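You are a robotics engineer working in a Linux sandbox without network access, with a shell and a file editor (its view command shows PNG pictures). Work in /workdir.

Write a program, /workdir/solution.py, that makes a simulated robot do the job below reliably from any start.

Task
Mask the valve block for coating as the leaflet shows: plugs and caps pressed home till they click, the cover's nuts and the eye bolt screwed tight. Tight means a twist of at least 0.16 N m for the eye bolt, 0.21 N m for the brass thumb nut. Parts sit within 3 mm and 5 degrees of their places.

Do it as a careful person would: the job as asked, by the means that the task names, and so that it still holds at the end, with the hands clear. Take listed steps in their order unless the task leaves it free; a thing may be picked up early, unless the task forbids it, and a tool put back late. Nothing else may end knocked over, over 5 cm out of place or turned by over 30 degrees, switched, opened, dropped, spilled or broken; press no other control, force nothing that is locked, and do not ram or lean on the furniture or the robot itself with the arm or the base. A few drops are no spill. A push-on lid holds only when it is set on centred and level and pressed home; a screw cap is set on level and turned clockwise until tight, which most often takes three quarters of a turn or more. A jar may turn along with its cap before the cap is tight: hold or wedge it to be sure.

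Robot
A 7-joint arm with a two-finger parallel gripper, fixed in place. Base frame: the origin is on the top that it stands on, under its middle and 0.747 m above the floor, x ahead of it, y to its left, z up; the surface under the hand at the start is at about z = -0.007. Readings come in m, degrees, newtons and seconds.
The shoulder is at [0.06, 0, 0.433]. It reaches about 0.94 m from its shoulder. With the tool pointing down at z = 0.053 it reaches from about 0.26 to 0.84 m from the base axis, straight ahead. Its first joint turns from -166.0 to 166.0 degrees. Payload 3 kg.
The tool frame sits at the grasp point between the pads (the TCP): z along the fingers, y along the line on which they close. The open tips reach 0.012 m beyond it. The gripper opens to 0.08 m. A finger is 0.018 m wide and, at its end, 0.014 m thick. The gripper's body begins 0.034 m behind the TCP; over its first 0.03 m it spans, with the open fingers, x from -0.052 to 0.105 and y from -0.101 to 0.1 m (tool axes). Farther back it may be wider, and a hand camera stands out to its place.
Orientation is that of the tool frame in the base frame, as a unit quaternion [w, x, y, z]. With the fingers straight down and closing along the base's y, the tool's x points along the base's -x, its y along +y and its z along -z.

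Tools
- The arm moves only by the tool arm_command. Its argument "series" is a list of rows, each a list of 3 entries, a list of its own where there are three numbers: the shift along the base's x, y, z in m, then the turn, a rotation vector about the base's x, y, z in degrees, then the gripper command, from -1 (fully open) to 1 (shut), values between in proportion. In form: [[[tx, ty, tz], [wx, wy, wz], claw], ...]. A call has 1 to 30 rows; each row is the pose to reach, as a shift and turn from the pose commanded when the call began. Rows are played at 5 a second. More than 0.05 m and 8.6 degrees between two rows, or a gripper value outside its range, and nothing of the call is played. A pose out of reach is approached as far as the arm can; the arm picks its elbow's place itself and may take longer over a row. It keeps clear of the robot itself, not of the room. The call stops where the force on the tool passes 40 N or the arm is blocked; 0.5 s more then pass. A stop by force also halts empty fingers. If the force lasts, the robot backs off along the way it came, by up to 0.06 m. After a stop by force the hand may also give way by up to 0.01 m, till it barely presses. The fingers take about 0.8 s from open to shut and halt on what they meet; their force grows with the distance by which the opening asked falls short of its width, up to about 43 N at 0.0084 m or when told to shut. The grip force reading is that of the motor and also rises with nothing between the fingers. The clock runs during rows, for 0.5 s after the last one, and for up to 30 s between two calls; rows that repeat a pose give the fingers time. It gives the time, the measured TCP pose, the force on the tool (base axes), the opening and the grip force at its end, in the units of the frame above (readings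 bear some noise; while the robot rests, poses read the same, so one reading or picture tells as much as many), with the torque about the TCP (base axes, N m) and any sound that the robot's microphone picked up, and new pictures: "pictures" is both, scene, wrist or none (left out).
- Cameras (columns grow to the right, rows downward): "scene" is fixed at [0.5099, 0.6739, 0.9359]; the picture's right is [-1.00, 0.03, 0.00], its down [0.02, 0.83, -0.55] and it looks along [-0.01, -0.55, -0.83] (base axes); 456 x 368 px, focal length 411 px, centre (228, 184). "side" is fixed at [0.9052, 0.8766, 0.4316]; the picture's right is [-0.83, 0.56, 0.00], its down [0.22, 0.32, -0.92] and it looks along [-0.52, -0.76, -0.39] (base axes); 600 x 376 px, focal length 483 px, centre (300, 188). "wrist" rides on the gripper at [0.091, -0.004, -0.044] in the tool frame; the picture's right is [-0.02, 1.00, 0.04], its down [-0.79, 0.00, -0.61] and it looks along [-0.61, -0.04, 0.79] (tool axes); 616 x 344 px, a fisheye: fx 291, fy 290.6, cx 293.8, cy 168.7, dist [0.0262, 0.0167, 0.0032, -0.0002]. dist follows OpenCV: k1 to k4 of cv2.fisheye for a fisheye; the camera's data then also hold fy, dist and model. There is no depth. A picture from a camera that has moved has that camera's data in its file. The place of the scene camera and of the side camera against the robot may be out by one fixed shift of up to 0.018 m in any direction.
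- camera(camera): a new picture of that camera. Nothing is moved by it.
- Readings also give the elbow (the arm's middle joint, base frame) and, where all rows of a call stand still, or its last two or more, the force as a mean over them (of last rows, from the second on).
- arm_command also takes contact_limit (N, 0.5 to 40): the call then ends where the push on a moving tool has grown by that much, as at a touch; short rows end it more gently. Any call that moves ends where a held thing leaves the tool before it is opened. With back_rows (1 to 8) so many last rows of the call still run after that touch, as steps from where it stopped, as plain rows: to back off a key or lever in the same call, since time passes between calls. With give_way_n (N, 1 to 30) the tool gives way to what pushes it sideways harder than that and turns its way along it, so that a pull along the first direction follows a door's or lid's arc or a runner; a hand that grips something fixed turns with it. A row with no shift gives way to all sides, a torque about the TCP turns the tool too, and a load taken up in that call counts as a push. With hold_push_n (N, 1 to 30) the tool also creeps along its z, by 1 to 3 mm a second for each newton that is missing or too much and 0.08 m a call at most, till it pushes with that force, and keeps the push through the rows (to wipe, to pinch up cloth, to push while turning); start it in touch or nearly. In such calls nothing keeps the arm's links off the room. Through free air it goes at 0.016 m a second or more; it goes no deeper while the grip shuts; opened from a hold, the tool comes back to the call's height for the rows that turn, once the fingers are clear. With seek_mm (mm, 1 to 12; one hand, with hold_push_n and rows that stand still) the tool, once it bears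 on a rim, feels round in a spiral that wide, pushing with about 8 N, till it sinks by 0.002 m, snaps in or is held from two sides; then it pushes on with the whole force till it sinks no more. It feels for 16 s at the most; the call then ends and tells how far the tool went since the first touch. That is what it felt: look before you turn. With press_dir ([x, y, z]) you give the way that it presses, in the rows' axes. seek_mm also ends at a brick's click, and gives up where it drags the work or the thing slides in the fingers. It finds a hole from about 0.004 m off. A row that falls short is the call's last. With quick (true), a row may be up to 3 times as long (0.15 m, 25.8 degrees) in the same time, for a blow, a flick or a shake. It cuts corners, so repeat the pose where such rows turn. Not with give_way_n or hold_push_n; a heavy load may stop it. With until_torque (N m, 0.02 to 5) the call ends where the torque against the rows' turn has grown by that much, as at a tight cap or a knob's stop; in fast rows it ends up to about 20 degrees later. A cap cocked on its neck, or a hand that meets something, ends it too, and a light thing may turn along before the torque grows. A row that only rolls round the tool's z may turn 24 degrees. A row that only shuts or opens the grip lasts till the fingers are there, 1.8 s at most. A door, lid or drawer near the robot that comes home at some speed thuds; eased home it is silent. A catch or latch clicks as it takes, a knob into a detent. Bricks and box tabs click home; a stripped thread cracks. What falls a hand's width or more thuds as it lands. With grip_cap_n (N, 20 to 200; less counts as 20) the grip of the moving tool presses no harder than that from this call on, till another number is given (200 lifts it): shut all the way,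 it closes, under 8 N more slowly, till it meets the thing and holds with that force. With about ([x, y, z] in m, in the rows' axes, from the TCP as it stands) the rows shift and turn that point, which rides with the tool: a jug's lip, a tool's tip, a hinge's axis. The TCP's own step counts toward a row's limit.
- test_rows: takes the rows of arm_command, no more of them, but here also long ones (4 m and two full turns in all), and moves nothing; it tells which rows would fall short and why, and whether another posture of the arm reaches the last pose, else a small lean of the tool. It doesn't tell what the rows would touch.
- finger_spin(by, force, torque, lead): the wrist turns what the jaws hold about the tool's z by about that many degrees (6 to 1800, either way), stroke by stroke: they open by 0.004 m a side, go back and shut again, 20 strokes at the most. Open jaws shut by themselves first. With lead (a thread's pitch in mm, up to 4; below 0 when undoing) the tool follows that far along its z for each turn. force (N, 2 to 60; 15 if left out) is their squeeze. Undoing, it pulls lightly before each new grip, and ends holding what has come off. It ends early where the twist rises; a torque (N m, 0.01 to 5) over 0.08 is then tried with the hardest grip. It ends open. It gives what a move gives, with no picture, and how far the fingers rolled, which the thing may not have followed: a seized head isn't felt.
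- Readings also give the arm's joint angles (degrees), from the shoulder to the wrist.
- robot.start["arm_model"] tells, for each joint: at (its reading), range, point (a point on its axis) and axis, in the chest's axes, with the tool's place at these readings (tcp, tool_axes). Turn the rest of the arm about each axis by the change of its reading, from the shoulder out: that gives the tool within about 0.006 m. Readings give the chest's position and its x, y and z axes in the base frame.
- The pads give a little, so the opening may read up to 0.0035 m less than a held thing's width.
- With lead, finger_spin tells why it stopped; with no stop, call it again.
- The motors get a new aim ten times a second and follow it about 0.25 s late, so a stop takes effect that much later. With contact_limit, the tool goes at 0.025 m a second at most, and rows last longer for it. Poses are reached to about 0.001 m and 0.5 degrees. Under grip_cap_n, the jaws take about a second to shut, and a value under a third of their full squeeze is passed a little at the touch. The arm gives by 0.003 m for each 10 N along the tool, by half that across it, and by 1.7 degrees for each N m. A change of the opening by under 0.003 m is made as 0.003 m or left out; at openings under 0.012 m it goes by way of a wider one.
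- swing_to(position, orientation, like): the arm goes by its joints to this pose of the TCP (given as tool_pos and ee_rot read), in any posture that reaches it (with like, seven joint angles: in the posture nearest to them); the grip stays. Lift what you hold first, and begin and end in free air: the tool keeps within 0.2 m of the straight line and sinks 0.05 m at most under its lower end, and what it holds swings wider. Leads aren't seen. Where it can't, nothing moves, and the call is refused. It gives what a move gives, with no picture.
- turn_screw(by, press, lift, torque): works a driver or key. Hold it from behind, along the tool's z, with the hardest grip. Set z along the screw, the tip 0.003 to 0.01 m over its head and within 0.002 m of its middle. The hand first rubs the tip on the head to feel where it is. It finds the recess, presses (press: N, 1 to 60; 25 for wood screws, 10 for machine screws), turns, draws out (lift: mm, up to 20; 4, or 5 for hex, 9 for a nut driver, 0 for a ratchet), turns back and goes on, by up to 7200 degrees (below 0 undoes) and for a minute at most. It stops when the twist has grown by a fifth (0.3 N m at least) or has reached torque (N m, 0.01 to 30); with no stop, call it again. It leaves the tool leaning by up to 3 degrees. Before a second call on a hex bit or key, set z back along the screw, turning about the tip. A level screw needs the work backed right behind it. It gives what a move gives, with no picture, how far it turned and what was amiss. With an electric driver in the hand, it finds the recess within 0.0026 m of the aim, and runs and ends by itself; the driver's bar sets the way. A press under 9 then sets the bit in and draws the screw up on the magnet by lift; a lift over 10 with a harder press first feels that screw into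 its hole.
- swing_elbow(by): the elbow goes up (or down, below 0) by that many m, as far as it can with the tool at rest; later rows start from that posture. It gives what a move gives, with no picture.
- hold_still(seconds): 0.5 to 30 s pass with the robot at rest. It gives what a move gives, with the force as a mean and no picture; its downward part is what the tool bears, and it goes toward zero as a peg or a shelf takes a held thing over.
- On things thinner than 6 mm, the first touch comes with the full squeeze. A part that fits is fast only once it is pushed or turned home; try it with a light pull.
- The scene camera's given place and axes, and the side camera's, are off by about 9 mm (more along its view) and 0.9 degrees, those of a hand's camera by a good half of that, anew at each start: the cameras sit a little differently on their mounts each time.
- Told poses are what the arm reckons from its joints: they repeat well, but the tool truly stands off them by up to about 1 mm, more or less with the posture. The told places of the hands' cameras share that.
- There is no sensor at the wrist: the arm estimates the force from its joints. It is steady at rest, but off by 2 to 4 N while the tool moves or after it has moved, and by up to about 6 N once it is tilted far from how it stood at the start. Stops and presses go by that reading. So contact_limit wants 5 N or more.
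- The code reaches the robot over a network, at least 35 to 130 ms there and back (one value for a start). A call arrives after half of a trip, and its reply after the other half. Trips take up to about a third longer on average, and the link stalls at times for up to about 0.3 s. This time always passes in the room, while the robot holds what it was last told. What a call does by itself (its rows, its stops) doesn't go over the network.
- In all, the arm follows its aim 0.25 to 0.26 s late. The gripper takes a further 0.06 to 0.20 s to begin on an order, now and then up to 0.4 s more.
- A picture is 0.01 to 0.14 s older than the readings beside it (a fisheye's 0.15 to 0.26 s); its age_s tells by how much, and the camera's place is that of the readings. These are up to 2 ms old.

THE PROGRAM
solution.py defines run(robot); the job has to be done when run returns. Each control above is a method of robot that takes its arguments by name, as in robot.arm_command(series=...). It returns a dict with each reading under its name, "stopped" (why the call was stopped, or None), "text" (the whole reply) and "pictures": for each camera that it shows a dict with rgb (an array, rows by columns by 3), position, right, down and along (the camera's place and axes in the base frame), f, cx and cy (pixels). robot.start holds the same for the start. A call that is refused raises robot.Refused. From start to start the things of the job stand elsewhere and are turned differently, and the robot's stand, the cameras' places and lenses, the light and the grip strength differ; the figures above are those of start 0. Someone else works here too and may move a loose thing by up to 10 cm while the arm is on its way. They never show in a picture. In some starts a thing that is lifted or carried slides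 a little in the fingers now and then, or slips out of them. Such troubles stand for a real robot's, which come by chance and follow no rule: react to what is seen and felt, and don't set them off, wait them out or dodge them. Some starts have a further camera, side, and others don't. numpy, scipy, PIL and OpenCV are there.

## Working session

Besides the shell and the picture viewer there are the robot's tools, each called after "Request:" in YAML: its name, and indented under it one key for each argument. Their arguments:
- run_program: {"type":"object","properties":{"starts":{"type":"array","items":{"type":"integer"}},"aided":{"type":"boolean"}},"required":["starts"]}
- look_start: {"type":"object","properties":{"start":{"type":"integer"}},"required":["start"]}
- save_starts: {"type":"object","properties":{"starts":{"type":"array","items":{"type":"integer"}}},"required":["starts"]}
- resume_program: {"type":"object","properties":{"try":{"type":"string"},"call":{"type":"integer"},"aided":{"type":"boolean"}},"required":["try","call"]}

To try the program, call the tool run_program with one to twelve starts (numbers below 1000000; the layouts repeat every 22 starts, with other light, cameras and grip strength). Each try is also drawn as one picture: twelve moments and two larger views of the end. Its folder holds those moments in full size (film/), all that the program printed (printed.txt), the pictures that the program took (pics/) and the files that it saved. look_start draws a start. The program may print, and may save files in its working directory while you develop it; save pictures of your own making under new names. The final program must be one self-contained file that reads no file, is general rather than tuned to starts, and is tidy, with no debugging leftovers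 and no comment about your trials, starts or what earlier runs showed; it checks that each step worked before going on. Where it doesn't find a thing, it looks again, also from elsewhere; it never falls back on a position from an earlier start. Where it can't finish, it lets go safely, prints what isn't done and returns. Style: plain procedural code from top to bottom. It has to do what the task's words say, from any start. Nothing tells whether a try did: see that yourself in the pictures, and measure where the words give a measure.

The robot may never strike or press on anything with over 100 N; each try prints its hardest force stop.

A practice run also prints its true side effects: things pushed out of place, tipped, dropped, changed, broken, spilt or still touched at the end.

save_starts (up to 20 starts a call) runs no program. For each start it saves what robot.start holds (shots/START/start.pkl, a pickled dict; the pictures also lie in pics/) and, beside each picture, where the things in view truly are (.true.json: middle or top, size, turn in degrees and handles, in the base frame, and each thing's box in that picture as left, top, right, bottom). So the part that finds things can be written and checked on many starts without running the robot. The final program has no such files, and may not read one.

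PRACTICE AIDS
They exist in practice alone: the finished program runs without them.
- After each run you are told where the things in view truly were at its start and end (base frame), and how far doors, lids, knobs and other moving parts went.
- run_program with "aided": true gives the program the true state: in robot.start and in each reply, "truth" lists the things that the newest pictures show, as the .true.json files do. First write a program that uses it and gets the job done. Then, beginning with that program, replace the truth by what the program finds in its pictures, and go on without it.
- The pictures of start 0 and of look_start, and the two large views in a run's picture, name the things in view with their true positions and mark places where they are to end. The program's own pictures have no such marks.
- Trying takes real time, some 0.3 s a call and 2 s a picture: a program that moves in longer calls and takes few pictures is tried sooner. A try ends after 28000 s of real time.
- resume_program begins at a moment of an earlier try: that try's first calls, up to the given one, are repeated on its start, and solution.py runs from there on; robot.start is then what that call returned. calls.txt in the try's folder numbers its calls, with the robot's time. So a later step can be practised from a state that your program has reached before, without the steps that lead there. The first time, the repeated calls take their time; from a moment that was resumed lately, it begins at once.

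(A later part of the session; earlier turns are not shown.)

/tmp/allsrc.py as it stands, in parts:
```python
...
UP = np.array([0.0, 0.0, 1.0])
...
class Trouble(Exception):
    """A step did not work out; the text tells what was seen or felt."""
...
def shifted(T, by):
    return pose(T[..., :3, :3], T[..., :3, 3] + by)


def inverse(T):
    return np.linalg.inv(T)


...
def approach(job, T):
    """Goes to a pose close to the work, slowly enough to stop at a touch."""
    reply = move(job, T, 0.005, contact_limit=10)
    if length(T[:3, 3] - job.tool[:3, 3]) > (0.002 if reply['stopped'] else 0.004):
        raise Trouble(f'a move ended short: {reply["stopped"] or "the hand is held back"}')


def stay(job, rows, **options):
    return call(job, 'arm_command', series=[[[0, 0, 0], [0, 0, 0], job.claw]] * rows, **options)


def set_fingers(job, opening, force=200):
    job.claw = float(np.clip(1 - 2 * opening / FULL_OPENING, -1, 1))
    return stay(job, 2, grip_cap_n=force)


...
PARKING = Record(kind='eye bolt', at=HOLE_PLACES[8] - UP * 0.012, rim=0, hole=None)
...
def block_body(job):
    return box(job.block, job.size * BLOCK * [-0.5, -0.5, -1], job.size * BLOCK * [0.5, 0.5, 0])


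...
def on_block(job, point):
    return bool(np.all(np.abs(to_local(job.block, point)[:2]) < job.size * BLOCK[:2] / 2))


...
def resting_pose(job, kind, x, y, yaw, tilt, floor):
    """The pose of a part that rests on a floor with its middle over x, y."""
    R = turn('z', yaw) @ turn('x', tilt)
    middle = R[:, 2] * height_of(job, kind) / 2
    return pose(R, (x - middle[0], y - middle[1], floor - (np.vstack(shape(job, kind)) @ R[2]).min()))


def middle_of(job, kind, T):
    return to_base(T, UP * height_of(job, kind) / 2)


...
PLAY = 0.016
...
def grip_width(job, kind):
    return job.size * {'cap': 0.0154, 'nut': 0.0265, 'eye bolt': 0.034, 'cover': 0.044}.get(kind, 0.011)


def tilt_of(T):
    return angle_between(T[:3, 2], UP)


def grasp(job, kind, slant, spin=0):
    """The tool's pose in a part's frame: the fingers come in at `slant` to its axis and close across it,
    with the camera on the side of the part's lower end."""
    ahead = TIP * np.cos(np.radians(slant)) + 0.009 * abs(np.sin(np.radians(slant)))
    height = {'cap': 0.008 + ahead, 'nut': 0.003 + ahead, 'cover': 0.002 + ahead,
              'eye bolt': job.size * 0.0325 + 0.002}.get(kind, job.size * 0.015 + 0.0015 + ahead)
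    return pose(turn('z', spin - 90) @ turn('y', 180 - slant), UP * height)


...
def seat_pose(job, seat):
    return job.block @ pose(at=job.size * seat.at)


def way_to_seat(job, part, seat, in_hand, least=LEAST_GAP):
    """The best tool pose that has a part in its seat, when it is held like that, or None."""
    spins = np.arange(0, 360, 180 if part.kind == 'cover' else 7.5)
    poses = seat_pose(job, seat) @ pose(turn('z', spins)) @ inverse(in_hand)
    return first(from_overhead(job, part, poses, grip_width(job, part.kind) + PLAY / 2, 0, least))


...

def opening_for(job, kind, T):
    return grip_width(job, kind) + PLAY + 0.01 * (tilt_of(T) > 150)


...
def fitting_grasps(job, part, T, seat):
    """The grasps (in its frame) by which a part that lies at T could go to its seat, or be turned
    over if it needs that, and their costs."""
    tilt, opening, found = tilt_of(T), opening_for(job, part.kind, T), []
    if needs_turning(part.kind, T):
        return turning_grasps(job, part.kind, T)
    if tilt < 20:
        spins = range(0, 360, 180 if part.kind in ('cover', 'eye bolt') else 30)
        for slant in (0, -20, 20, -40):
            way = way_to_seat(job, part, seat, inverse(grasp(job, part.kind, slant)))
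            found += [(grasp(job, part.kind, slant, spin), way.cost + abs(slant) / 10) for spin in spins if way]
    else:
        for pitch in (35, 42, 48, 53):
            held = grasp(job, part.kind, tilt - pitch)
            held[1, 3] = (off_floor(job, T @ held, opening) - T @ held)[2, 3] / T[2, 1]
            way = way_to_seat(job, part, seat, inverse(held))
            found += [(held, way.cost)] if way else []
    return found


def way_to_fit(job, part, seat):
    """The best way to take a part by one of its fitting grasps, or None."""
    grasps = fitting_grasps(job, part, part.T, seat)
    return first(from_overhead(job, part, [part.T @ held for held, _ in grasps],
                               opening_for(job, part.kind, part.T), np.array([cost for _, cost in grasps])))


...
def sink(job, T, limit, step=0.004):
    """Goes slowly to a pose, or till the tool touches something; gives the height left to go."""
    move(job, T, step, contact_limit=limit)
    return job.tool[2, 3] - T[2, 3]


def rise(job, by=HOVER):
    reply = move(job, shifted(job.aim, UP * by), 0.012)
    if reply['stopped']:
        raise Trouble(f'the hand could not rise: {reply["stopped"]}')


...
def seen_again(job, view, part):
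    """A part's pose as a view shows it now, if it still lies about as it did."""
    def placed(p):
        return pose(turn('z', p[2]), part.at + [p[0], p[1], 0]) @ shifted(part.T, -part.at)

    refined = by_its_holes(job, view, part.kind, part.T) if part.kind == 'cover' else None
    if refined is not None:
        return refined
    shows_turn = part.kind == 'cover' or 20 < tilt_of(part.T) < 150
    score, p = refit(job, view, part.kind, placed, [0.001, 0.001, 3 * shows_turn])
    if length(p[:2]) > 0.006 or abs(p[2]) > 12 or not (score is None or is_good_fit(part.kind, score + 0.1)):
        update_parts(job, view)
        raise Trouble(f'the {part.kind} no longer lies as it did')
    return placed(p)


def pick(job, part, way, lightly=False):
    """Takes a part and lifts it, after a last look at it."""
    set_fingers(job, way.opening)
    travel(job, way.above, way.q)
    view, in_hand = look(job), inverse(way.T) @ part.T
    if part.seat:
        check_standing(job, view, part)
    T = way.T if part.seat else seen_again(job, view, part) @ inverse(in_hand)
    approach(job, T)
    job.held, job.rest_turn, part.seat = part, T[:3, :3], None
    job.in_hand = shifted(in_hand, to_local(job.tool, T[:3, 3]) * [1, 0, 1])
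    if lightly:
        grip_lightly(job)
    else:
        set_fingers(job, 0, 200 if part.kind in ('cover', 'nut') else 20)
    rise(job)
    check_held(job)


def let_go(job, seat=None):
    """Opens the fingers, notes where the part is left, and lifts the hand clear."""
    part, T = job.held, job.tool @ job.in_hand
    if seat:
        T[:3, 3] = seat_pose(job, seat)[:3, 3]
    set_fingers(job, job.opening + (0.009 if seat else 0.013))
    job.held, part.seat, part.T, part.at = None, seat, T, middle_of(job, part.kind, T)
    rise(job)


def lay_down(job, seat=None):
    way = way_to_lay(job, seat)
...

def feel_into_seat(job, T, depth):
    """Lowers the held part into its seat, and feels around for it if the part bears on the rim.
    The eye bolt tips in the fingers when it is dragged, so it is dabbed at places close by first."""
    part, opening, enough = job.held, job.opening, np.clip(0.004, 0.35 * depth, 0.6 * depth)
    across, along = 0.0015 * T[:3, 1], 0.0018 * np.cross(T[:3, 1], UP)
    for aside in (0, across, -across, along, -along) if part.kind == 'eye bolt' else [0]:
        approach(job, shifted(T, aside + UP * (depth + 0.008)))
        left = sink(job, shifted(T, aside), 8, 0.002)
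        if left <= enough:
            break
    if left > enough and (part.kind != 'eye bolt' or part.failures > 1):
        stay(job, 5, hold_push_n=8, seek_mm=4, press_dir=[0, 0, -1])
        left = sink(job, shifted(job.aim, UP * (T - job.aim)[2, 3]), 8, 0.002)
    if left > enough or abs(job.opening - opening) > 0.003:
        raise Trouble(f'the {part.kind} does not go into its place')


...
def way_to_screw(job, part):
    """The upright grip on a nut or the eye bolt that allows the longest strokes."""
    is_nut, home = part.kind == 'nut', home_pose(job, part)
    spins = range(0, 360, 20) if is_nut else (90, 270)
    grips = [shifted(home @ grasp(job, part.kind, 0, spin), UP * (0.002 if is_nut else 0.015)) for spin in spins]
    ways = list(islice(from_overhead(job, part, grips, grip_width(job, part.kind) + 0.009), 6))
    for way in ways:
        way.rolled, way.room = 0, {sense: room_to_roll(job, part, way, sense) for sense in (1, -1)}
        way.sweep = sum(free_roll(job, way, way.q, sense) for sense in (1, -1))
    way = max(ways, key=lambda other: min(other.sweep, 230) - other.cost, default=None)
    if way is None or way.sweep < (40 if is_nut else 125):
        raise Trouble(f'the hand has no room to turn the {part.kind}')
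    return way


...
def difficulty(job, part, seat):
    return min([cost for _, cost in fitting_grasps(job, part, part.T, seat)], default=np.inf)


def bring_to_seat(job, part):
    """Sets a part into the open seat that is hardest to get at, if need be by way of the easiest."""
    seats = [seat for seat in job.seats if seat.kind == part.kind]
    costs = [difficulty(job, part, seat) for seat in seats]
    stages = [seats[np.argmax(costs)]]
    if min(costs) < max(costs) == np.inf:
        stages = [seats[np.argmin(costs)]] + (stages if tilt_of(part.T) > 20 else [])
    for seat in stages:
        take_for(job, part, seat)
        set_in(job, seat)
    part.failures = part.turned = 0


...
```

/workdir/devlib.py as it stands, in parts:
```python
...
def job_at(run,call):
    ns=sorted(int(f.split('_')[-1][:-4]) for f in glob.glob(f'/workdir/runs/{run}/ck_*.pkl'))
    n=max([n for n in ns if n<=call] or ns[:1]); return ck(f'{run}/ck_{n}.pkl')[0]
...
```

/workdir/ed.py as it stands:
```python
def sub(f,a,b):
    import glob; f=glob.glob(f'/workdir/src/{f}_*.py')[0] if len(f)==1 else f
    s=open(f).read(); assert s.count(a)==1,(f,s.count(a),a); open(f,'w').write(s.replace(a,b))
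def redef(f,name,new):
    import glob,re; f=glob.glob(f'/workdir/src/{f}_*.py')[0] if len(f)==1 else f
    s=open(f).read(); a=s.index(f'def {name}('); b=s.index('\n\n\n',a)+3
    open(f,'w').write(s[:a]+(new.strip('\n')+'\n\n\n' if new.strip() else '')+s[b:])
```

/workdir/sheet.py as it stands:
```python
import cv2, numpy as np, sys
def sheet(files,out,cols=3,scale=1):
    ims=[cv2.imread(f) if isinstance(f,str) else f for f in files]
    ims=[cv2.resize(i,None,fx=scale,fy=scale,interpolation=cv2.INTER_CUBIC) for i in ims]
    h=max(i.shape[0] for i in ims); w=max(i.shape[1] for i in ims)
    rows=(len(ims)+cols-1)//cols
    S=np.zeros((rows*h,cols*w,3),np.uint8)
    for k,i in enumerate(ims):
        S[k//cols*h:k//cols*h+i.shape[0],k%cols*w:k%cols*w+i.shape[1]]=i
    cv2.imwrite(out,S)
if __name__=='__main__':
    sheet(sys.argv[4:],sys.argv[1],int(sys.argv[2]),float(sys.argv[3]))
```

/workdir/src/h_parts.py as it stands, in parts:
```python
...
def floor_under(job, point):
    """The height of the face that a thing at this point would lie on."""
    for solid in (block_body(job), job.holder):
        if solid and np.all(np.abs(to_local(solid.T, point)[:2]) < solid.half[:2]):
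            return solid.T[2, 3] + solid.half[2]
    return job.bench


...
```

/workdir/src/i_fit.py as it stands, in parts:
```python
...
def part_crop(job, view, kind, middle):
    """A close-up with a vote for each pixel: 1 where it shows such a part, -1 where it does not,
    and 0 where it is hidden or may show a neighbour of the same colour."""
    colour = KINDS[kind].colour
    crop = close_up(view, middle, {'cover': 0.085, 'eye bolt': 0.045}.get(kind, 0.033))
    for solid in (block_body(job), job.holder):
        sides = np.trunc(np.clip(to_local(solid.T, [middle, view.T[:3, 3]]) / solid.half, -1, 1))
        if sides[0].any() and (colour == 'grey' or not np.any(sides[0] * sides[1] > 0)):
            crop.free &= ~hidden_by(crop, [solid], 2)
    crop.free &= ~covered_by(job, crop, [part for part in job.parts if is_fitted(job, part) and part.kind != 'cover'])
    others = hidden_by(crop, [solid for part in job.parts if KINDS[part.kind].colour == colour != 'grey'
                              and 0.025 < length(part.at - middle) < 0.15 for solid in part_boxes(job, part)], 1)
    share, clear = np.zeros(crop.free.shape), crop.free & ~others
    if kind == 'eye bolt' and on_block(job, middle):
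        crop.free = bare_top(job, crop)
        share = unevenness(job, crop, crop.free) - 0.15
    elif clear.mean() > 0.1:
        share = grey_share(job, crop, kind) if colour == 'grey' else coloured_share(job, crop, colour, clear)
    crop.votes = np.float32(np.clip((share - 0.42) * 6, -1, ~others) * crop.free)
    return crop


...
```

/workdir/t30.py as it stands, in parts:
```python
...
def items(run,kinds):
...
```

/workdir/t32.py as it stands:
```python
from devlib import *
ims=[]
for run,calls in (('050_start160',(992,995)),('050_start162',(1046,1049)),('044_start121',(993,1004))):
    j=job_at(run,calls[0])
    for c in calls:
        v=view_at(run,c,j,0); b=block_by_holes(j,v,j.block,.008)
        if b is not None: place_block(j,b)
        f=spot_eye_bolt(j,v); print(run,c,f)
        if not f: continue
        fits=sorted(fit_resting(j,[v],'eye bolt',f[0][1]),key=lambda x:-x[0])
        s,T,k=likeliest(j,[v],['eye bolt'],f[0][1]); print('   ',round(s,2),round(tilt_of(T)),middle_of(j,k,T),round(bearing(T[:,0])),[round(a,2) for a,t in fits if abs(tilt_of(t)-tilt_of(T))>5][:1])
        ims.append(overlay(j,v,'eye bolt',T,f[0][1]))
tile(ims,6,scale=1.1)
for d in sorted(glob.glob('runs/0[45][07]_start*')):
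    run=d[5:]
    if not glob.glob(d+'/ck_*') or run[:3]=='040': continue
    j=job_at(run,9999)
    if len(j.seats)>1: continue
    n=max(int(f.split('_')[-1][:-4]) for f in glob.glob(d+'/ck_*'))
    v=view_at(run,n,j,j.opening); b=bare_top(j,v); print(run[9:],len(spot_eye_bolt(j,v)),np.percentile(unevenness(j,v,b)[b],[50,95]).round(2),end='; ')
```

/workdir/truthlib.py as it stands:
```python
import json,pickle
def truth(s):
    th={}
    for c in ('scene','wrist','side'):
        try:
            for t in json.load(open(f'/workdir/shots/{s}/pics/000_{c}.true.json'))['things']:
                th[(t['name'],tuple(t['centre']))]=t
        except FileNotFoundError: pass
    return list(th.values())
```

```bash
cd /workdir; cat S.sh Q.sh dev_tail.py devlib.py
```

```text
#!/bin/bash
# S.sh run : per-start summary of parts and troubles
for d in /workdir/runs/$1_start*; do echo; echo == $(basename $d); grep -n "=====\|TROUBLE\|# search" $d/log.txt | sed 's/: *# / /; s/; the commanded.*//; s/TROUBLE in //' | cut -c1-110 | awk '/=====/{printf "%s ",$3":"$(NF-2); next}{k=$0; sub(/^[0-9]+/,"",k); if(k!=last) printf "\n  L%s | ",$0; else printf "+"; last=k}'; done; echo
#!/bin/bash
# Q.sh run from to [width]: compact slice of log.txt by line numbers
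sed -n "$2,$3p" /workdir/runs/$1/log.txt | grep -v " hold_" | sed "s/stops so far: [0-9]*, the hardest at [0-9]* N//; s/'//g; s/grip_cap_n/g/; s/contact_limit/cl/; s/until_torque/ut/; s/rows: //; s/arm_c //; s/the force on the tool changed by as much.*/touch/; s/; the commanded.*//; s/, / /g; s/\b0\.\([0-9]\)/.\1/g; s/^ *# /# /" | cut -c1-${4:-150}

# ---- dev harness
import pickle,time,copy,sys,os
np.set_printoptions(precision=4,suppress=True,linewidth=200)
class Logged:
    def __init__(s,robot,n=0):
        s.r=robot; s.start=robot.start; s.Refused=robot.Refused; s.n=n; s.f=open('log.txt','w',buffering=1); s.last=None; s.t=0
    def __getattr__(s,name):
        def f(**a):
            b={k:v for k,v in a.items() if k not in('series','position','orientation','like')}
            if 'series' in a: b['rows']=(len(a['series']),np.round(np.array(a['series'][-1][0])*1000,1).tolist(),round(float(length(a['series'][-1][1])),1),round(a['series'][-1][2],2))
            try: r=getattr(s.r,name)(**a)
            except s.Refused as e:
                print('REFUSED',name,b,e,file=s.f); raise
            assert s.t<4500 and s.n<6000
            s.n+=1; s.last=r; s.t=r.get('time_s',s.t)
            if name=='camera': return r
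            extra=[l for l in r['text'].split('\n') if l.split(':')[0] not in('time_s','tool_pos','ee_rot','wrist_force','mean force','wrist_torque','opening','gripper_force','joint angles','elbow','chest position','chest axes',"joints allow a turn about the tool's z of")]
            if name=='hold_still' and not extra: return r
            if 'like' in a: b=dict(q=np.round(r['joint angles']).astype(int).tolist(),dq=int(np.abs(np.array(a['like'])-r['joint angles']).max()),err=round(1000*float(length(np.array(a['position'])-r['tool_pos'])),1))
            print(s.n,r['time_s'],name[:5],b,r['tool_pos'],'F',r['wrist_force'],'M',r['wrist_torque'][2],'o',r['opening'],r['gripper_force'],*extra,file=s.f)
            return r
        return f
def say(job,*a): print('   #',*a,file=job.robot.f)
def checkpoint(job,**more):
    r=job.robot; job.robot=None
    pickle.dump((job,more),open(f'ck_{r.n}.pkl','wb')); job.robot=r; say(job,'checkpoint',r.n)
class Unp(pickle.Unpickler):
    def find_class(s,m,n): return Record if n in('Record','SimpleNamespace') else super().find_class(m,n)
import types
Record.__reduce__=lambda s:(types.SimpleNamespace,(),vars(s))
def restore(robot,path):
    job,more=Unp(open('/workdir/runs/'+path,'rb')).load(); job.robot=Logged(robot,int(path.split('_')[-1][:-4])); take_readings(job,robot.start); job.deadline=job.time+900; return job,more
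def true_near(job,at):
    r=job.robot.camera(camera='wrist'); T=r.get('truth') or []
    T=T['things'] if isinstance(T,dict) else T
    if T:
        t=min((t for t in T if t['size'][0]<.11),key=lambda t:length(np.array(t['centre'])-at)); say(job,'TRUE',t['name'],t['centre'],'tilt',t.get('tilt'),'yaw',t.get('yaw'),'blk',(to_local(job.block,t['centre'])*1000).round(1)); return t
def spy(name,show):
    f=globals()[name]
    def g(job,*a,**k):
        try: r=f(job,*a,**k)
        except Trouble as e:
            if not getattr(e,'said',0): say(job,'TROUBLE in',name,e); e.said=1
            raise
        t=show(job,r,*a)
        if t is not None: say(job,name,*t)
        return r
    globals()[name]=g
R3=lambda v:np.round(v,3).tolist()
spy('likeliest',lambda j,r,v,*a:(len(v),r[2],round(r[0],2),'tilt',round(tilt_of(r[1])),R3(middle_of(j,r[2],r[1]))))
spy('mouth_darkness',lambda j,r,v,T,e:(round(r,2),'angle',round(angle_between(to_local(T,v.T[:3,3]),UP)),'call',j.robot.n))
spy('refit',lambda j,r,*a:(r[0] and round(r[0],2),np.round(r[1]*[1000,1000,1],1)))
for n in ('search',): spy(n,lambda j,r,*a:())
spy('set_in',lambda j,r,*a:(r,))
def slim(v): return dict(vars(v),rgb=np.uint8(v.rgb),log=None,free=v.free>.5)
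spy('by_its_holes',lambda j,r,v,k,T:(r is not None and ((r-T)[:2,3]*1000).round(1),))
for n in ('press_home','screw_home','bring_to_seat','free_the_hand','check_standing','find_part'): spy(n,lambda j,r,*a:None)
def truth_of(job,at):
    T=job.robot.last.get('truth') or []
    T=T['things'] if isinstance(T,dict) else T
    T=[t for t in T if t['size'][0]<.11]
    return min(T,key=lambda t:length(np.array(t['centre'])-at)) if T else None
def load_err(job):
    e=middle_of(job,job.held.kind,job.tool@job.in_hand); t=truth_of(job,e)
    return ('err',((t['centre']-e)@turn('z',bearing(job.tool[:,0]))*1000).round(1),t['tilt']) if t else ()
spy('cap_slide',lambda j,r:(round(r*1000,1),*load_err(j),j.opening,j.squeeze,'call',j.robot.n))
_fn=fit_next
def fit_next(job):
    checkpoint(job); say(job,'=====',job.seats[0].kind,job.robot.n,job.robot.t,time.strftime('%H:%M'))
    _fn(job)
_nj=new_job
def new_job(robot): return _nj(Logged(robot))
def blk_d(j,r):
    if r is None: return (None,)
    D=inverse(j.block)@r; return ((D[:2,3]*1000).round(2),round(bearing(D[:,0]),2))

spy('block_by_holes',lambda j,r,v,g,s:(len(sight_holes(j,v,s,g)[0]),*blk_d(j,r)))
for n in ('inspect','pick','lay_down'): spy(n,lambda j,r,*a:None)
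spy('stroke',lambda j,r,p,w,a:(round(p.turned),'sweep',round(w.sweep),'stop',r[1:]) if r[0] else None)
spy('make_room',lambda j,r,*a:())
spy('draw_block',lambda j,r,*a:(R3(j.block[:3,3]),round(bearing(j.block[:,0]),1),round(displacement(j,j.block),2)))
spy('bears_twist',lambda j,r,p,w:(round(p.turned),r))
spy('way_to_shift',lambda j,r,*a:())
spy('righted',lambda j,r:(round(angle_between(r@j.in_hand[:3,2],UP)),round(np.degrees(np.arcsin(-r[2,0])))))
import glob,pickle,sys,time,os,json
import numpy as np, cv2
from sheet import sheet
from truthlib import truth
np.set_printoptions(precision=4,suppress=True,linewidth=200)
_src=''.join(open(f).read() for f in sorted(glob.glob('/workdir/src/*.py')))
open('/tmp/allsrc.py','w').write(_src)
exec(compile(_src,'/tmp/allsrc.py','exec'))
def rpose(r): return pose(Rotation.from_quat(r['ee_rot'],scalar_first=True).as_matrix(),r['tool_pos'])
def lookout(s):
    st,log=pickle.load(open(glob.glob(f'/workdir/runs/00[5-7]_start{s}/log.pkl')[0],'rb'))
    vs=[]
    for r,p in log:
        v=make_view(p); blank_hand(v,inverse(rpose(r))@v.told,.08,25); vs.append(v)
    return vs
def show(log): return np.clip(np.exp(log)-8,0,255).astype(np.uint8)[...,::-1].copy()
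def gray(a,lo,hi): return cv2.cvtColor(np.clip((a-lo)/(hi-lo)*255,0,255).astype(np.uint8),cv2.COLOR_GRAY2BGR)
def pic(f):
    p=json.load(open(f.replace('.png','.json'))); p['rgb']=cv2.imread(f)[...,::-1]
    for k in('position','right','down','along','dist'):
        if k in p:p[k]=np.array(p[k])
    return make_view(p)
def drawbox(im,v,b,col=(0,255,0)):
    import itertools
    C=np.array(list(itertools.product((-1,1),repeat=3)))
    for a in C:
        for c in C:
            if (a!=c).sum()==1:
                P=to_base(b.T,np.linspace(a,c,8)*b.half); cv2.polylines(im,[np.round(project(v,P)*8).astype(np.int32)],False,col,1,cv2.LINE_AA,3)
def bgr(v): return np.clip(v.rgb,0,255).astype(np.uint8)[...,::-1].copy()
def fat(d):
    v=Record(**d); v.rgb=v.rgb.astype(np.float32); v.log=np.log(cv2.GaussianBlur(v.rgb,(0,0),.6)+8); v.free=v.free.astype(np.float32); return v
def loadrun(d):
    job,views,close=pickle.load(open(d+'/log.pkl','rb'))
    return job,[fat(v) for v in views],[(p,fat(a),fat(b)) for p,a,b in close]
def overlay(j,v,kind,T,at,votes=True):
    c=part_crop(j,v,kind,at); im=bgr(c); im=np.uint8(np.clip(im*min(2.,110/(np.median(im.max(-1))+1)),0,255))
    if votes: cv2.drawContours(im,cv2.findContours(np.uint8(c.votes>0),1,1)[0],-1,(255,0,255),1)
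    if T is not None:
        cv2.drawContours(im,cv2.findContours(silhouette(c,shape(j,kind),T),1,1)[0],-1,(255,255,255),1)
        cv2.circle(im,tuple(project(c,T[:3,3]).astype(int).tolist()),2,(0,255,255),-1)
    return im
NAMES={'red':'red','blu':'blue','gre':'green','yel':'cap','bra':'nut','eye':'eye bolt','fla':'cover'}
def text(im,t,y=14): cv2.putText(im,t,(3,y),0,.45,(255,255,255),1); return im
class Unp(pickle.Unpickler):
    def find_class(s,m,n): return Record if n in('Record','SimpleNamespace') else super().find_class(m,n)
def ck(p): return Unp(open('/workdir/runs/'+p,'rb')).load()
def job_at(run,call):
    ns=sorted(int(f.split('_')[-1][:-4]) for f in glob.glob(f'/workdir/runs/{run}/ck_*.pkl'))
    n=max([n for n in ns if n<=call] or ns[:1]); return ck(f'{run}/ck_{n}.pkl')[0]
def view_at(run,call,j=None,opening=.03):
    """first picture taken at or after this call"""
    calls=[int(l.split()[0].rstrip(':.')) for l in open(f'/workdir/runs/{run}/calls.txt') if 'camera' in l]
    fs=sorted((f for f in glob.glob(f'/workdir/runs/{run}/pics/*_wrist.png') if not os.path.basename(f).startswith('000')),key=lambda f:int(os.path.basename(f).split('_')[0]))
    assert len(fs)==len(calls),(len(fs),len(calls))
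    k=next(i for i,c in enumerate(calls) if c>=call); v=pic(fs[k]); v.call=calls[k]
    if j: v.T=v.told@j.camera_fix; blank_hand(v,j.mount@j.camera_fix,opening,5)
    return v
def tile(ims,n,out='v/a.png',scale=1):
    ims=[cv2.resize(i,None,fx=scale,fy=scale,interpolation=cv2.INTER_AREA) for i in ims]
    while len(ims)%n: ims.append(ims[0]*0)
    cv2.imwrite('/workdir/'+out,np.vstack([np.hstack(ims[i:i+n]) for i in range(0,len(ims),n)]))
```

```bash
cd /workdir && cat > e_.py <<'EOF'
from ed import *
sub('i',"""    for solid in (block_body(job), job.holder):
        sides =""","""    grey_on_grey = kind == 'eye bolt' and on_block(job, middle)
    for solid in [job.holder] if grey_on_grey else [job.holder, block_body(job)]:
        sides =""")
sub('i',"    if kind == 'eye bolt' and on_block(job, middle):\n","    if grey_on_grey:\n")
EOF
python3 e_.py && python3 t32.py
```

```text
050_start160 992 [('eye bolt', array([0.4994, 0.035 , 0.0508]))]
    0.71 101 [0.4998 0.0355 0.0435] 113 []
050_start160 995 [('eye bolt', array([0.5012, 0.0349, 0.0508]))]
    0.78 101 [0.5013 0.0362 0.0435] 111 []
050_start162 1046 [('eye bolt', array([0.3478, 0.2816, 0.0427]))]
    0.65 0 [0.3524 0.2758 0.0476] 129 [np.float64(0.18)]
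050_start162 1049 [('eye bolt', array([0.3481, 0.2778, 0.0427]))]
    0.75 0 [0.3529 0.276  0.0476] 129 [np.float64(0.33)]
044_start121 993 [('eye bolt', array([0.4133, 0.2275, 0.0482]))]
    0.82 101 [0.4108 0.2304 0.0408] 115 []
044_start121 1004 [('eye bolt', array([0.4077, 0.2288, 0.0482]))]
    0.79 101 [0.4109 0.2305 0.0408] 115 [np.float64(0.26)]
133 0 [0.07 0.14]; 139 0 [0.04 0.12]; 144 0 [0.05 0.12]; 146 0 [0.08 0.14]; 147 0 [0.06 0.14]; 149 0 [0.06 0.12]; 150 0 [0.07 0.15]; 151 0 [0.04 0.12]; 153 0 [0.07 0.14]; 154 0 [0.03 0.1 ]; 157 0 [0.04 0.1 ]; 159 0 [0.04 0.1 ]; 160 0 [0.05 0.11]; 162 0 [0.05 0.14]; 163 0 [0.11 0.21]; 164 0 [0.04 0.09]; 170 0 [0.1  0.18]; 174 0 [0.04 0.11]; 
```

View /workdir/v/a.png

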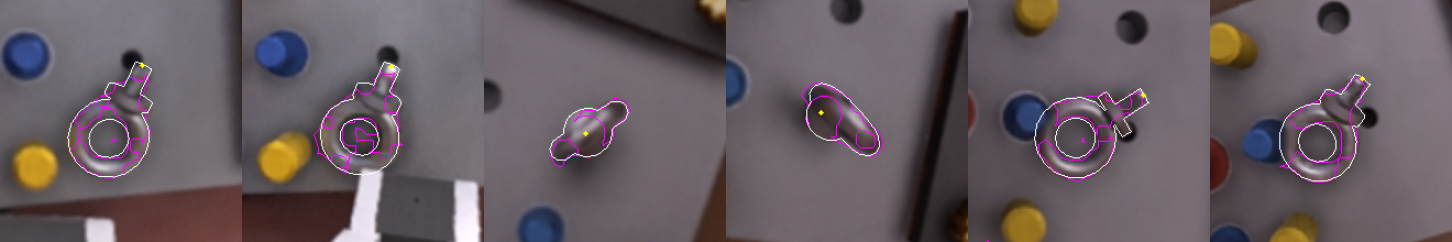

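```bash
cd /workdir && cat > e_.py <<'EOF'
from ed import *
redef('m','feel_into_seat','''
def feel_into_seat(job, T, depth):
    """Lowers the held part into its seat, and feels around for it if the part bears on the rim.
    An eye bolt that is held by the edges of its ring would tip over in that."""
    kind, opening, enough = job.held.kind, job.opening, np.clip(0.006, 0.35 * depth, 0.6 * depth)
    approach(job, shifted(T, UP * (depth + 0.008)))
    left = sink(job, T, 8, 0.002)
    if left > enough and (kind != 'eye bolt' or opening < 0.02):
        stay(job, 5, hold_push_n=8, seek_mm=4, press_dir=[0, 0, -1])
        left = sink(job, shifted(job.aim, UP * (T - job.aim)[2, 3]), 8, 0.002)
    if left > enough or abs(job.opening - opening) > 0.003:
        raise Trouble(f'the {kind} does not go into its place')
'''.replace('np.clip(0.006,','np.clip(0.004,'))
redef('m','let_go','''
def let_go(job, seat=None):
    """Opens the fingers, notes where the part is left, and lifts the hand clear."""
    part, T = job.held, job.tool @ job.in_hand
    if seat:
        T[:3, 3] = seat_pose(job, seat)[:3, 3]
    set_fingers(job, job.opening + (0.009 if seat else 0.013))
    job.held, part.T, part.at = None, T, middle_of(job, part.kind, T)
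    part.seat = None if seat is PARKING else seat
    rise(job)
''')
sub('m',"""200 if part.kind in ('cover', 'nut') else 20)""","""200 if part.kind in ('cover', 'nut') or is_taken_flat(part.kind, part.T) else 20)""")
sub('m',"shows_turn = part.kind == 'cover' or","shows_turn = part.kind in ('cover', 'eye bolt') or")
redef('k','opening_for','''
def is_taken_flat(kind, T):
    return kind == 'eye bolt' and tilt_of(T) < 20


def opening_for(job, kind, T):
    return (0.009 if is_taken_flat(kind, T) else grip_width(job, kind)) + PLAY + 0.01 * (tilt_of(T) > 150)
''')
sub('k',"spins = range(0, 360, 180 if part.kind in ('cover', 'eye bolt') else 30)","spins = {'cover': (0, 180), 'eye bolt': (90, 270)}.get(part.kind, range(0, 360, 30))")
sub('k',"""    height = {'cap': 0.008 + ahead, 'nut': 0.003 + ahead, 'cover': 0.002 + ahead,
              'eye bolt': job.size * 0.0325 + 0.002}.get(kind, job.size * 0.015 + 0.0015 + ahead)
""","""    height = ahead + {'cap': 0.008, 'nut': 0.003, 'cover': 0.002}.get(kind, job.size * 0.015 + 0.0015)
    if kind == 'eye bolt':
        height = job.size * 0.0325 + (0.009 if spin % 180 else 0.002)
""")
sub('n',"UP * (0.002 if is_nut else 0.015)","UP * (0.002 if is_nut else 0.008)")
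sub('o',"""    for seat in stages:
        take_for""","""    if part.kind == 'eye bolt' and tilt_of(part.T) > 20 and difficulty(job, part, PARKING) < np.inf:
        stages.insert(0, PARKING)
    for seat in stages:
        take_for""")
EOF
python3 e_.py && cat > t34.py <<'EOF'
from devlib import *
# PARKING reachability for each layout
best={}
for d in sorted(glob.glob('runs/0[45]*_start*')):
    cks=glob.glob(d+'/ck_*')
    if len(cks)>=15: best[int(d.split('start')[1].split('_')[0])%22]=d[5:]
print(sorted(best))
for L,run in sorted(best.items()):
    j=job_at(run,9999)
    if len(j.seats)!=1: print(L,run,'seats',len(j.seats)); continue
    j.failed_postures=[]; j.chance=np.random.default_rng(0)
    p=[p for p in j.parts if p.kind=='eye bolt']
    p=max(p,key=lambda p:p.trust); T=resting_pose(j,'eye bolt',p.at[0],p.at[1],0,101,j.bench); p.T=T
    a,b=difficulty(j,p,PARKING),difficulty(j,p,j.seats[0])
    c=None
    if a<np.inf:
        g=min(fitting_grasps(j,p,T,PARKING),key=lambda g:g[1])[0]; w=way_to_seat(j,p,PARKING,inverse(g)); p.T=w.T@inverse(g); p.at=middle_of(j,p.kind,p.T)
        w2=way_to_fit(j,p,j.seats[0]); c=w2 and (round(w2.cost,1),round(tilt_of(w2.T)))
    print(L,run,round(a,1),round(b,1),c)
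EOF
python3 t34.py
```

```text
[0, 1, 2, 3, 4, 5, 6, 7, 8, 9, 10, 11, 12, 14, 15, 16, 17, 18, 19, 20, 21]
0 050_start154 2.4 0.9 (np.float64(0.7), 180)
1 047_start133 0.9 0.8 (np.float64(0.9), 180)
2 046_start112 1.1 0.8 (np.float64(1.0), 180)
3 050_start157 1.4 0.7 (np.float64(2.0), 180)
4 046_start114 1.8 0.8 (np.float64(1.6), 180)
5 050_start159 1.1 0.8 (np.float64(1.4), 180)
6 050_start160 1.1 0.8 (np.float64(1.0), 180)
7 047_start139 1.2 0.8 (np.float64(0.8), 180)
8 050_start162 1.1 0.8 (np.float64(0.9), 180)
9 050_start163 1.0 0.9 (np.float64(0.9), 180)
10 050_start164 2.2 1.0 (np.float64(0.7), 180)
11 044_start121 1.0 0.8 (np.float64(0.9), 180)
12 047_start144 1.7 0.7 (np.float64(0.8), 180)
14 047_start146 0.8 0.8 (np.float64(0.7), 180)
15 047_start147 1.0 0.9 (np.float64(0.8), 180)
16 050_start170 1.0 0.8 (np.float64(1.0), 180)
17 047_start149 1.0 0.9 (np.float64(1.0), 180)
18 047_start150 1.3 0.8 (np.float64(1.2), 180)
19 047_start151 1.0 0.8 (np.float64(1.3), 180)
20 050_start174 1.3 0.7 (np.float64(0.7), 180)
21 047_start153 0.9 0.8 (np.float64(0.9), 180)
```

```bash
cd /workdir; ./S.sh 050 | sed -n '/start165/,/start170/p' | head -12; cat t33.py; cat src/g_around.py | sed -n '1,112p' | grep -n "def \|HOLDER" 
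```

```text
== 050_start165
red:42 red:99 blue:136 blue:187 blue:240 
  L211 lay_down a swing ended short: the held thing left the tool | green:320 green:399 cap:452 cap:512 cap:602 cap:707 +
  L650 draw_block the block cannot be slid to a better place | ++++++++
== 050_start170
from devlib import *
def setup(run,kind,at,yaw,tilt):
    j=job_at(run,9999)
    p=min((p for p in j.parts if not p.seat and look_alike(p.kind,kind)),key=lambda p:length(p.at[:2]-at)); p.kind=kind
    p.T=resting_pose(j,kind,*at,yaw,tilt,j.bench); p.at=middle_of(j,kind,p.T)
    return j,p
if __name__=='__main__':
    j,p=setup('050_start156','nut',(.657,-.508),0,0)
    print(j.size,j.bench,j.holder.T[:3,3],bearing(j.holder.T[:,0]),j.holder.half,to_local(j.holder.T,p.at))
    corners=to_base(p.T,np.vstack(shape(j,p.kind)))
    trials=np.array(list(product(range(0, 360, 15), (-53, -45, -30, -15, 0, 10, 20, 30), (0, -10, 10), (0, -0.5, 0.5, -1, 1))))
    grips = [(trial, *shifting_grip(j, p, corners, *trial)) for trial in trials]
    trials, poses, openings, costs = map(np.array, zip(*(grip for grip in grips if grip[3] < np.inf)))
    g=hand_gaps(j,obstacles(j,p),poses,openings)
    for i in np.argsort(-g)[:8]:
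        _,q=postures(j,poses[i][None]); print(trials[i],round(g[i],4),len(q),max(arm_clearance(j,x) for x in q).round(4))
    for r in ('046_start112',):
        k=job_at(r,9999); print(k.size,k.bench,k.holder.T[:3,3],bearing(k.holder.T[:,0]),k.holder.half)
5:HOLDER = np.array([0.164, 0.091, 0.021])
8:def polish(score, start, steps, rounds=200):
17:def find_leaflet(job, views):
25:    def contrast(x, y, yaw, size, band):
50:def hidden_by(view, solids, grow):
55:def edge_slopes(view, grid, free):
65:def holder_guesses(job, views, frees):
69:        long, wide, high = job.size * HOLDER[list(order)]
93:def holder_in_view(job, view, holder):
103:def find_holder(job, views):
```

```bash
cd /workdir && cat src/j_survey.py; sed -n '/^def find_holder/,$p' src/g_around.py
```

```text
# ---------------------------------------------------------------- getting to know the bench

def new_job(robot):
    start = robot.start
    job = Record(robot=robot, limits=np.array(start['arm_model']['range'], float), claw=-1.0,
                 hues=dict(HUES), seats=list_seats(), filled=set(), failed_postures=[],
                 held=None, in_hand=None, clicked=False, deadline=3600, chance=np.random.default_rng(0))
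    take_readings(job, start)
    job.aim, job.goal = job.tool, job.q
    job.mount = inverse(job.tool) @ make_view(start['pictures']['wrist']).told
    scene = make_view(start['pictures']['scene'])
    job.middle = turn('z', bearing(on_level(scene, scene.centre, 0))) @ [0.45, 0, 0]
    job.room = ConvexHull([(-0.08, 0), (-0.08, 0.09), (0.06, 0), (0.06, 0.09)])
    extend_room(job, [circle(0.1) + job.middle, circle(0.05) + job.tool[:3, 3]])
    return job


def locate_block(job):
    """Looks over the bench from high up until the block is seen."""
    best = 0.35
    for side, far in ((0, 1), (25, 1.1), (-25, 1.1), (0, 1.4), (55, 1), (-55, 1)):
        spot = turn('z', side) @ job.middle * [far, far, 1]
        score, block, size = find_block(look_at(job, spot, 0.48), spot + UP * BLOCK[2], 0.42)
        if score > best:
            best, job.block, job.size = score, block, size
        if best > 0.7:
            break
    if job.block is None:
        raise Trouble('the valve block is not to be seen')
    job.middle = to_base(job.block, (0, -0.08, 0))
    extend_room(job, to_base(job.block, circle(1) * [0.22, 0.2, 0] + [0, -0.08, 0]))


def overview(job, x, y, side=(0, 0, 1), distance=0.46):
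    """A look from high up at a place on the bench, given in the block's frame."""
    spot = to_base(job.block, (x, y, -BLOCK[2]))
    spot[:2] *= max(1, 0.33 / length(spot[:2]))
    return look_at(job, spot, distance, job.block[:3, :3] @ side)


def locate_holder(job, views):
    """Finds the holder in the views, and adds further ones while it is in doubt."""
    for place in ((0.25, -0.05, (-0.3, -0.3, 1)), (0.4, -0.1, (-0.3, 0, 1)), (0, -0.2), (-0.25, -0.1)):
        score, job.holder = find_holder(job, views)
        if score > 0.3:
            break
        views.append(overview(job, *place))


def measure_block(job, views):
    """Looks closely at the block from several sides, to fix its place and the camera's seat."""
    views = list(views)
    facing = bearing(job.block[:3, 3])
    for turned, side in ((75, (0, 0, 1)), (60, (0.4, 0.5, 1)), (0, (0.7, 0, 1)), (0, (-0.4, 0, 1)),
                         (-60, (0.4, -0.5, 1)), (-75, (0, 0, 1))):
        view = look_at(job, to_base(job.block, (0.03, 0, 0)), 0.19, turn('z', facing) @ side, facing + turned)
        view.holes, view.pixels = sight_holes(job, view, 0.008, job.block)
        views.append(view)
        calibrate(job, views)
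    for view in views:
        view.holes, view.pixels = sight_holes(job, view, 0.002, job.block)
    if calibrate(job, views) > 0.6 or sum(len(view.holes) for view in views[-6:]) < 20:
        raise Trouble('the holes of the block do not fit its pattern')
    job.calibrated = True
    return views


def look_over_block(job, distance=0.21, side=UP):
    across = bearing(job.block[:, 1])
    facing = bearing(job.block[:, 3]) + wrapped(across - bearing(job.block[:, 3]), 180)
    return look_at(job, to_base(job.block, (0.025, 0, 0)), distance, job.block[:3, :3] @ side, facing)


def set_lookout(job):
    """Notes a pose above the block and where the holes appear from it. In later looks from
    the same pose, the small errors of arm and camera drop out."""
    view = look_over_block(job)
    numbers, pixels = sight_holes(job, view, 0.002, job.block)
    job.lookout = Record(T=job.aim, q=job.q, block=job.block, places=job.size * HOLE_PLACES)
    job.lookout.places[numbers] = to_local(job.block, on_level(view, pixels, job.block[2, 3]))


def block_by_holes(job, view, guess, search):
    """The block's pose from the empty holes in one view, or None if they are too few or disagree."""
    numbers, pixels = sight_holes(job, view, search, guess)
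    known, seen = job.lookout.places[numbers], on_level(view, pixels, guess[2, 3])
    while len(known) > 1 and np.ptp(known[:, 0]) > 0.07:
        a, b = known - known.mean(0), seen - seen.mean(0)
        R = turn('z', bearing([np.sum(a * b), np.cross(a, b)[:, 2].sum()]))
        misfits = length(a @ R.T - b)
        if misfits.max() < 0.0007:
            return pose(R, seen.mean(0) - R @ known.mean(0))
        known, seen = known[misfits < misfits.max()], seen[misfits < misfits.max()]
    return None


def place_block(job, block):
    """Takes note of a new pose of the block, with all that is in it."""
    change, job.block = block @ inverse(job.block), block
    for part in job.parts:
        if part.seat:
            part.T, part.at = change @ part.T, to_base(change, part.at)


def check_block(job):
    """Looks whether the block or the holder has slid, and whether anything lies on the block."""
    travel(job, job.lookout.T, job.lookout.q)
    view = look(job)
    block = block_by_holes(job, view, job.block, 0.004)
    yaws = bearing(job.block[:, 0]) + np.arange(-45, 46, 3)
    for place in ((0.3,), (0.25, (0, -0.3, 1)), (0.22, (0.3, 0, 1)), (0.4,)):
        if block is None:
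            view = look_over_block(job, *place)
            block = block_by_holes(job, view, find_block(view, job.block[:3, 3], 0.3, job.filled, yaws)[1], 0.008)
    if block is None:
        raise Trouble('the holes of the block are not to be seen')
    place_block(job, block)
    shown, match = holder_in_view(job, view, job.holder)
    if shown > 0.4 and match < 0.35:
        locate_holder(job, [overview(job, *place) for place in ((0.33, 0.03), (0.25, -0.15), (0.1, -0.1))])
    update_parts(job, view)
    if length((block - job.lookout.block)[:3, 3]) > 0.02:
        set_lookout(job)


def survey(job):
    """Finds the block, the leaflet, the holder and the parts."""
    vars(job).update(camera_fix=pose(), calibrated=False, bench=-0.005, block=None, leaflet=None, holder=None, parts=[])
    locate_block(job)
    views = [overview(job, *place) for place in (
        (-0.3, -0.08), (-0.12, 0.12, (0, -0.35, 1)), (0, -0.12), (0.12, 0.12, (0, -0.35, 1)),
        (0.33, 0.03), (0.25, -0.15))]
    for view in views:
        score, block, _ = find_block(view, job.block[:3, 3], 0.2)
        same = score > 0.3 and length((block - job.block)[:3, 3]) < 0.04
        view.holes, view.pixels = sight_holes(job, view, 0.008, block) if same else ([], np.zeros((0, 2)))
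    calibrate(job, views)
    for x in (-0.25, 0.25, 0):
        score, leaflet = find_leaflet(job, views)
        if score > 0.33:
            break
        views.append(overview(job, x, 0.2, (0, -0.5, 1), 0.55))
    else:
        raise Trouble('the leaflet is not to be seen')
    job.leaflet = leaflet
    locate_holder(job, views)
    views = measure_block(job, views)
    job.holder = find_holder(job, views[:-6])[1]
    learn_ground(job, views)
    for view in views:
        blank_hand(view, job.mount @ job.camera_fix, FULL_OPENING, 8)
        update_parts(job, view)
    known = np.vstack([part.at for part in job.parts if part.trust > 1] + [box_skin(block_body(job), 1)])
    job.worktop, job.first_block = ConvexHull(known[:, :2]), job.block
    extend_room(job, known)
    set_lookout(job)


def find_holder(job, views):
    """The wooden holder, by the edges of its top and by its whole outline: (score, its box)."""
    frees = [view.free * ~hidden_by(view, [block_body(job), job.leaflet, STAND[0]], 2) for view in views]
    found = []
    for score, holder in holder_guesses(job, views, frees):
        shown, match = np.transpose([holder_in_view(job, view, holder) for view in views])
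        found.append((score * (shown @ match) / (shown.sum() + 0.5), holder))
    return max(found, key=lambda pair: pair[0])
```

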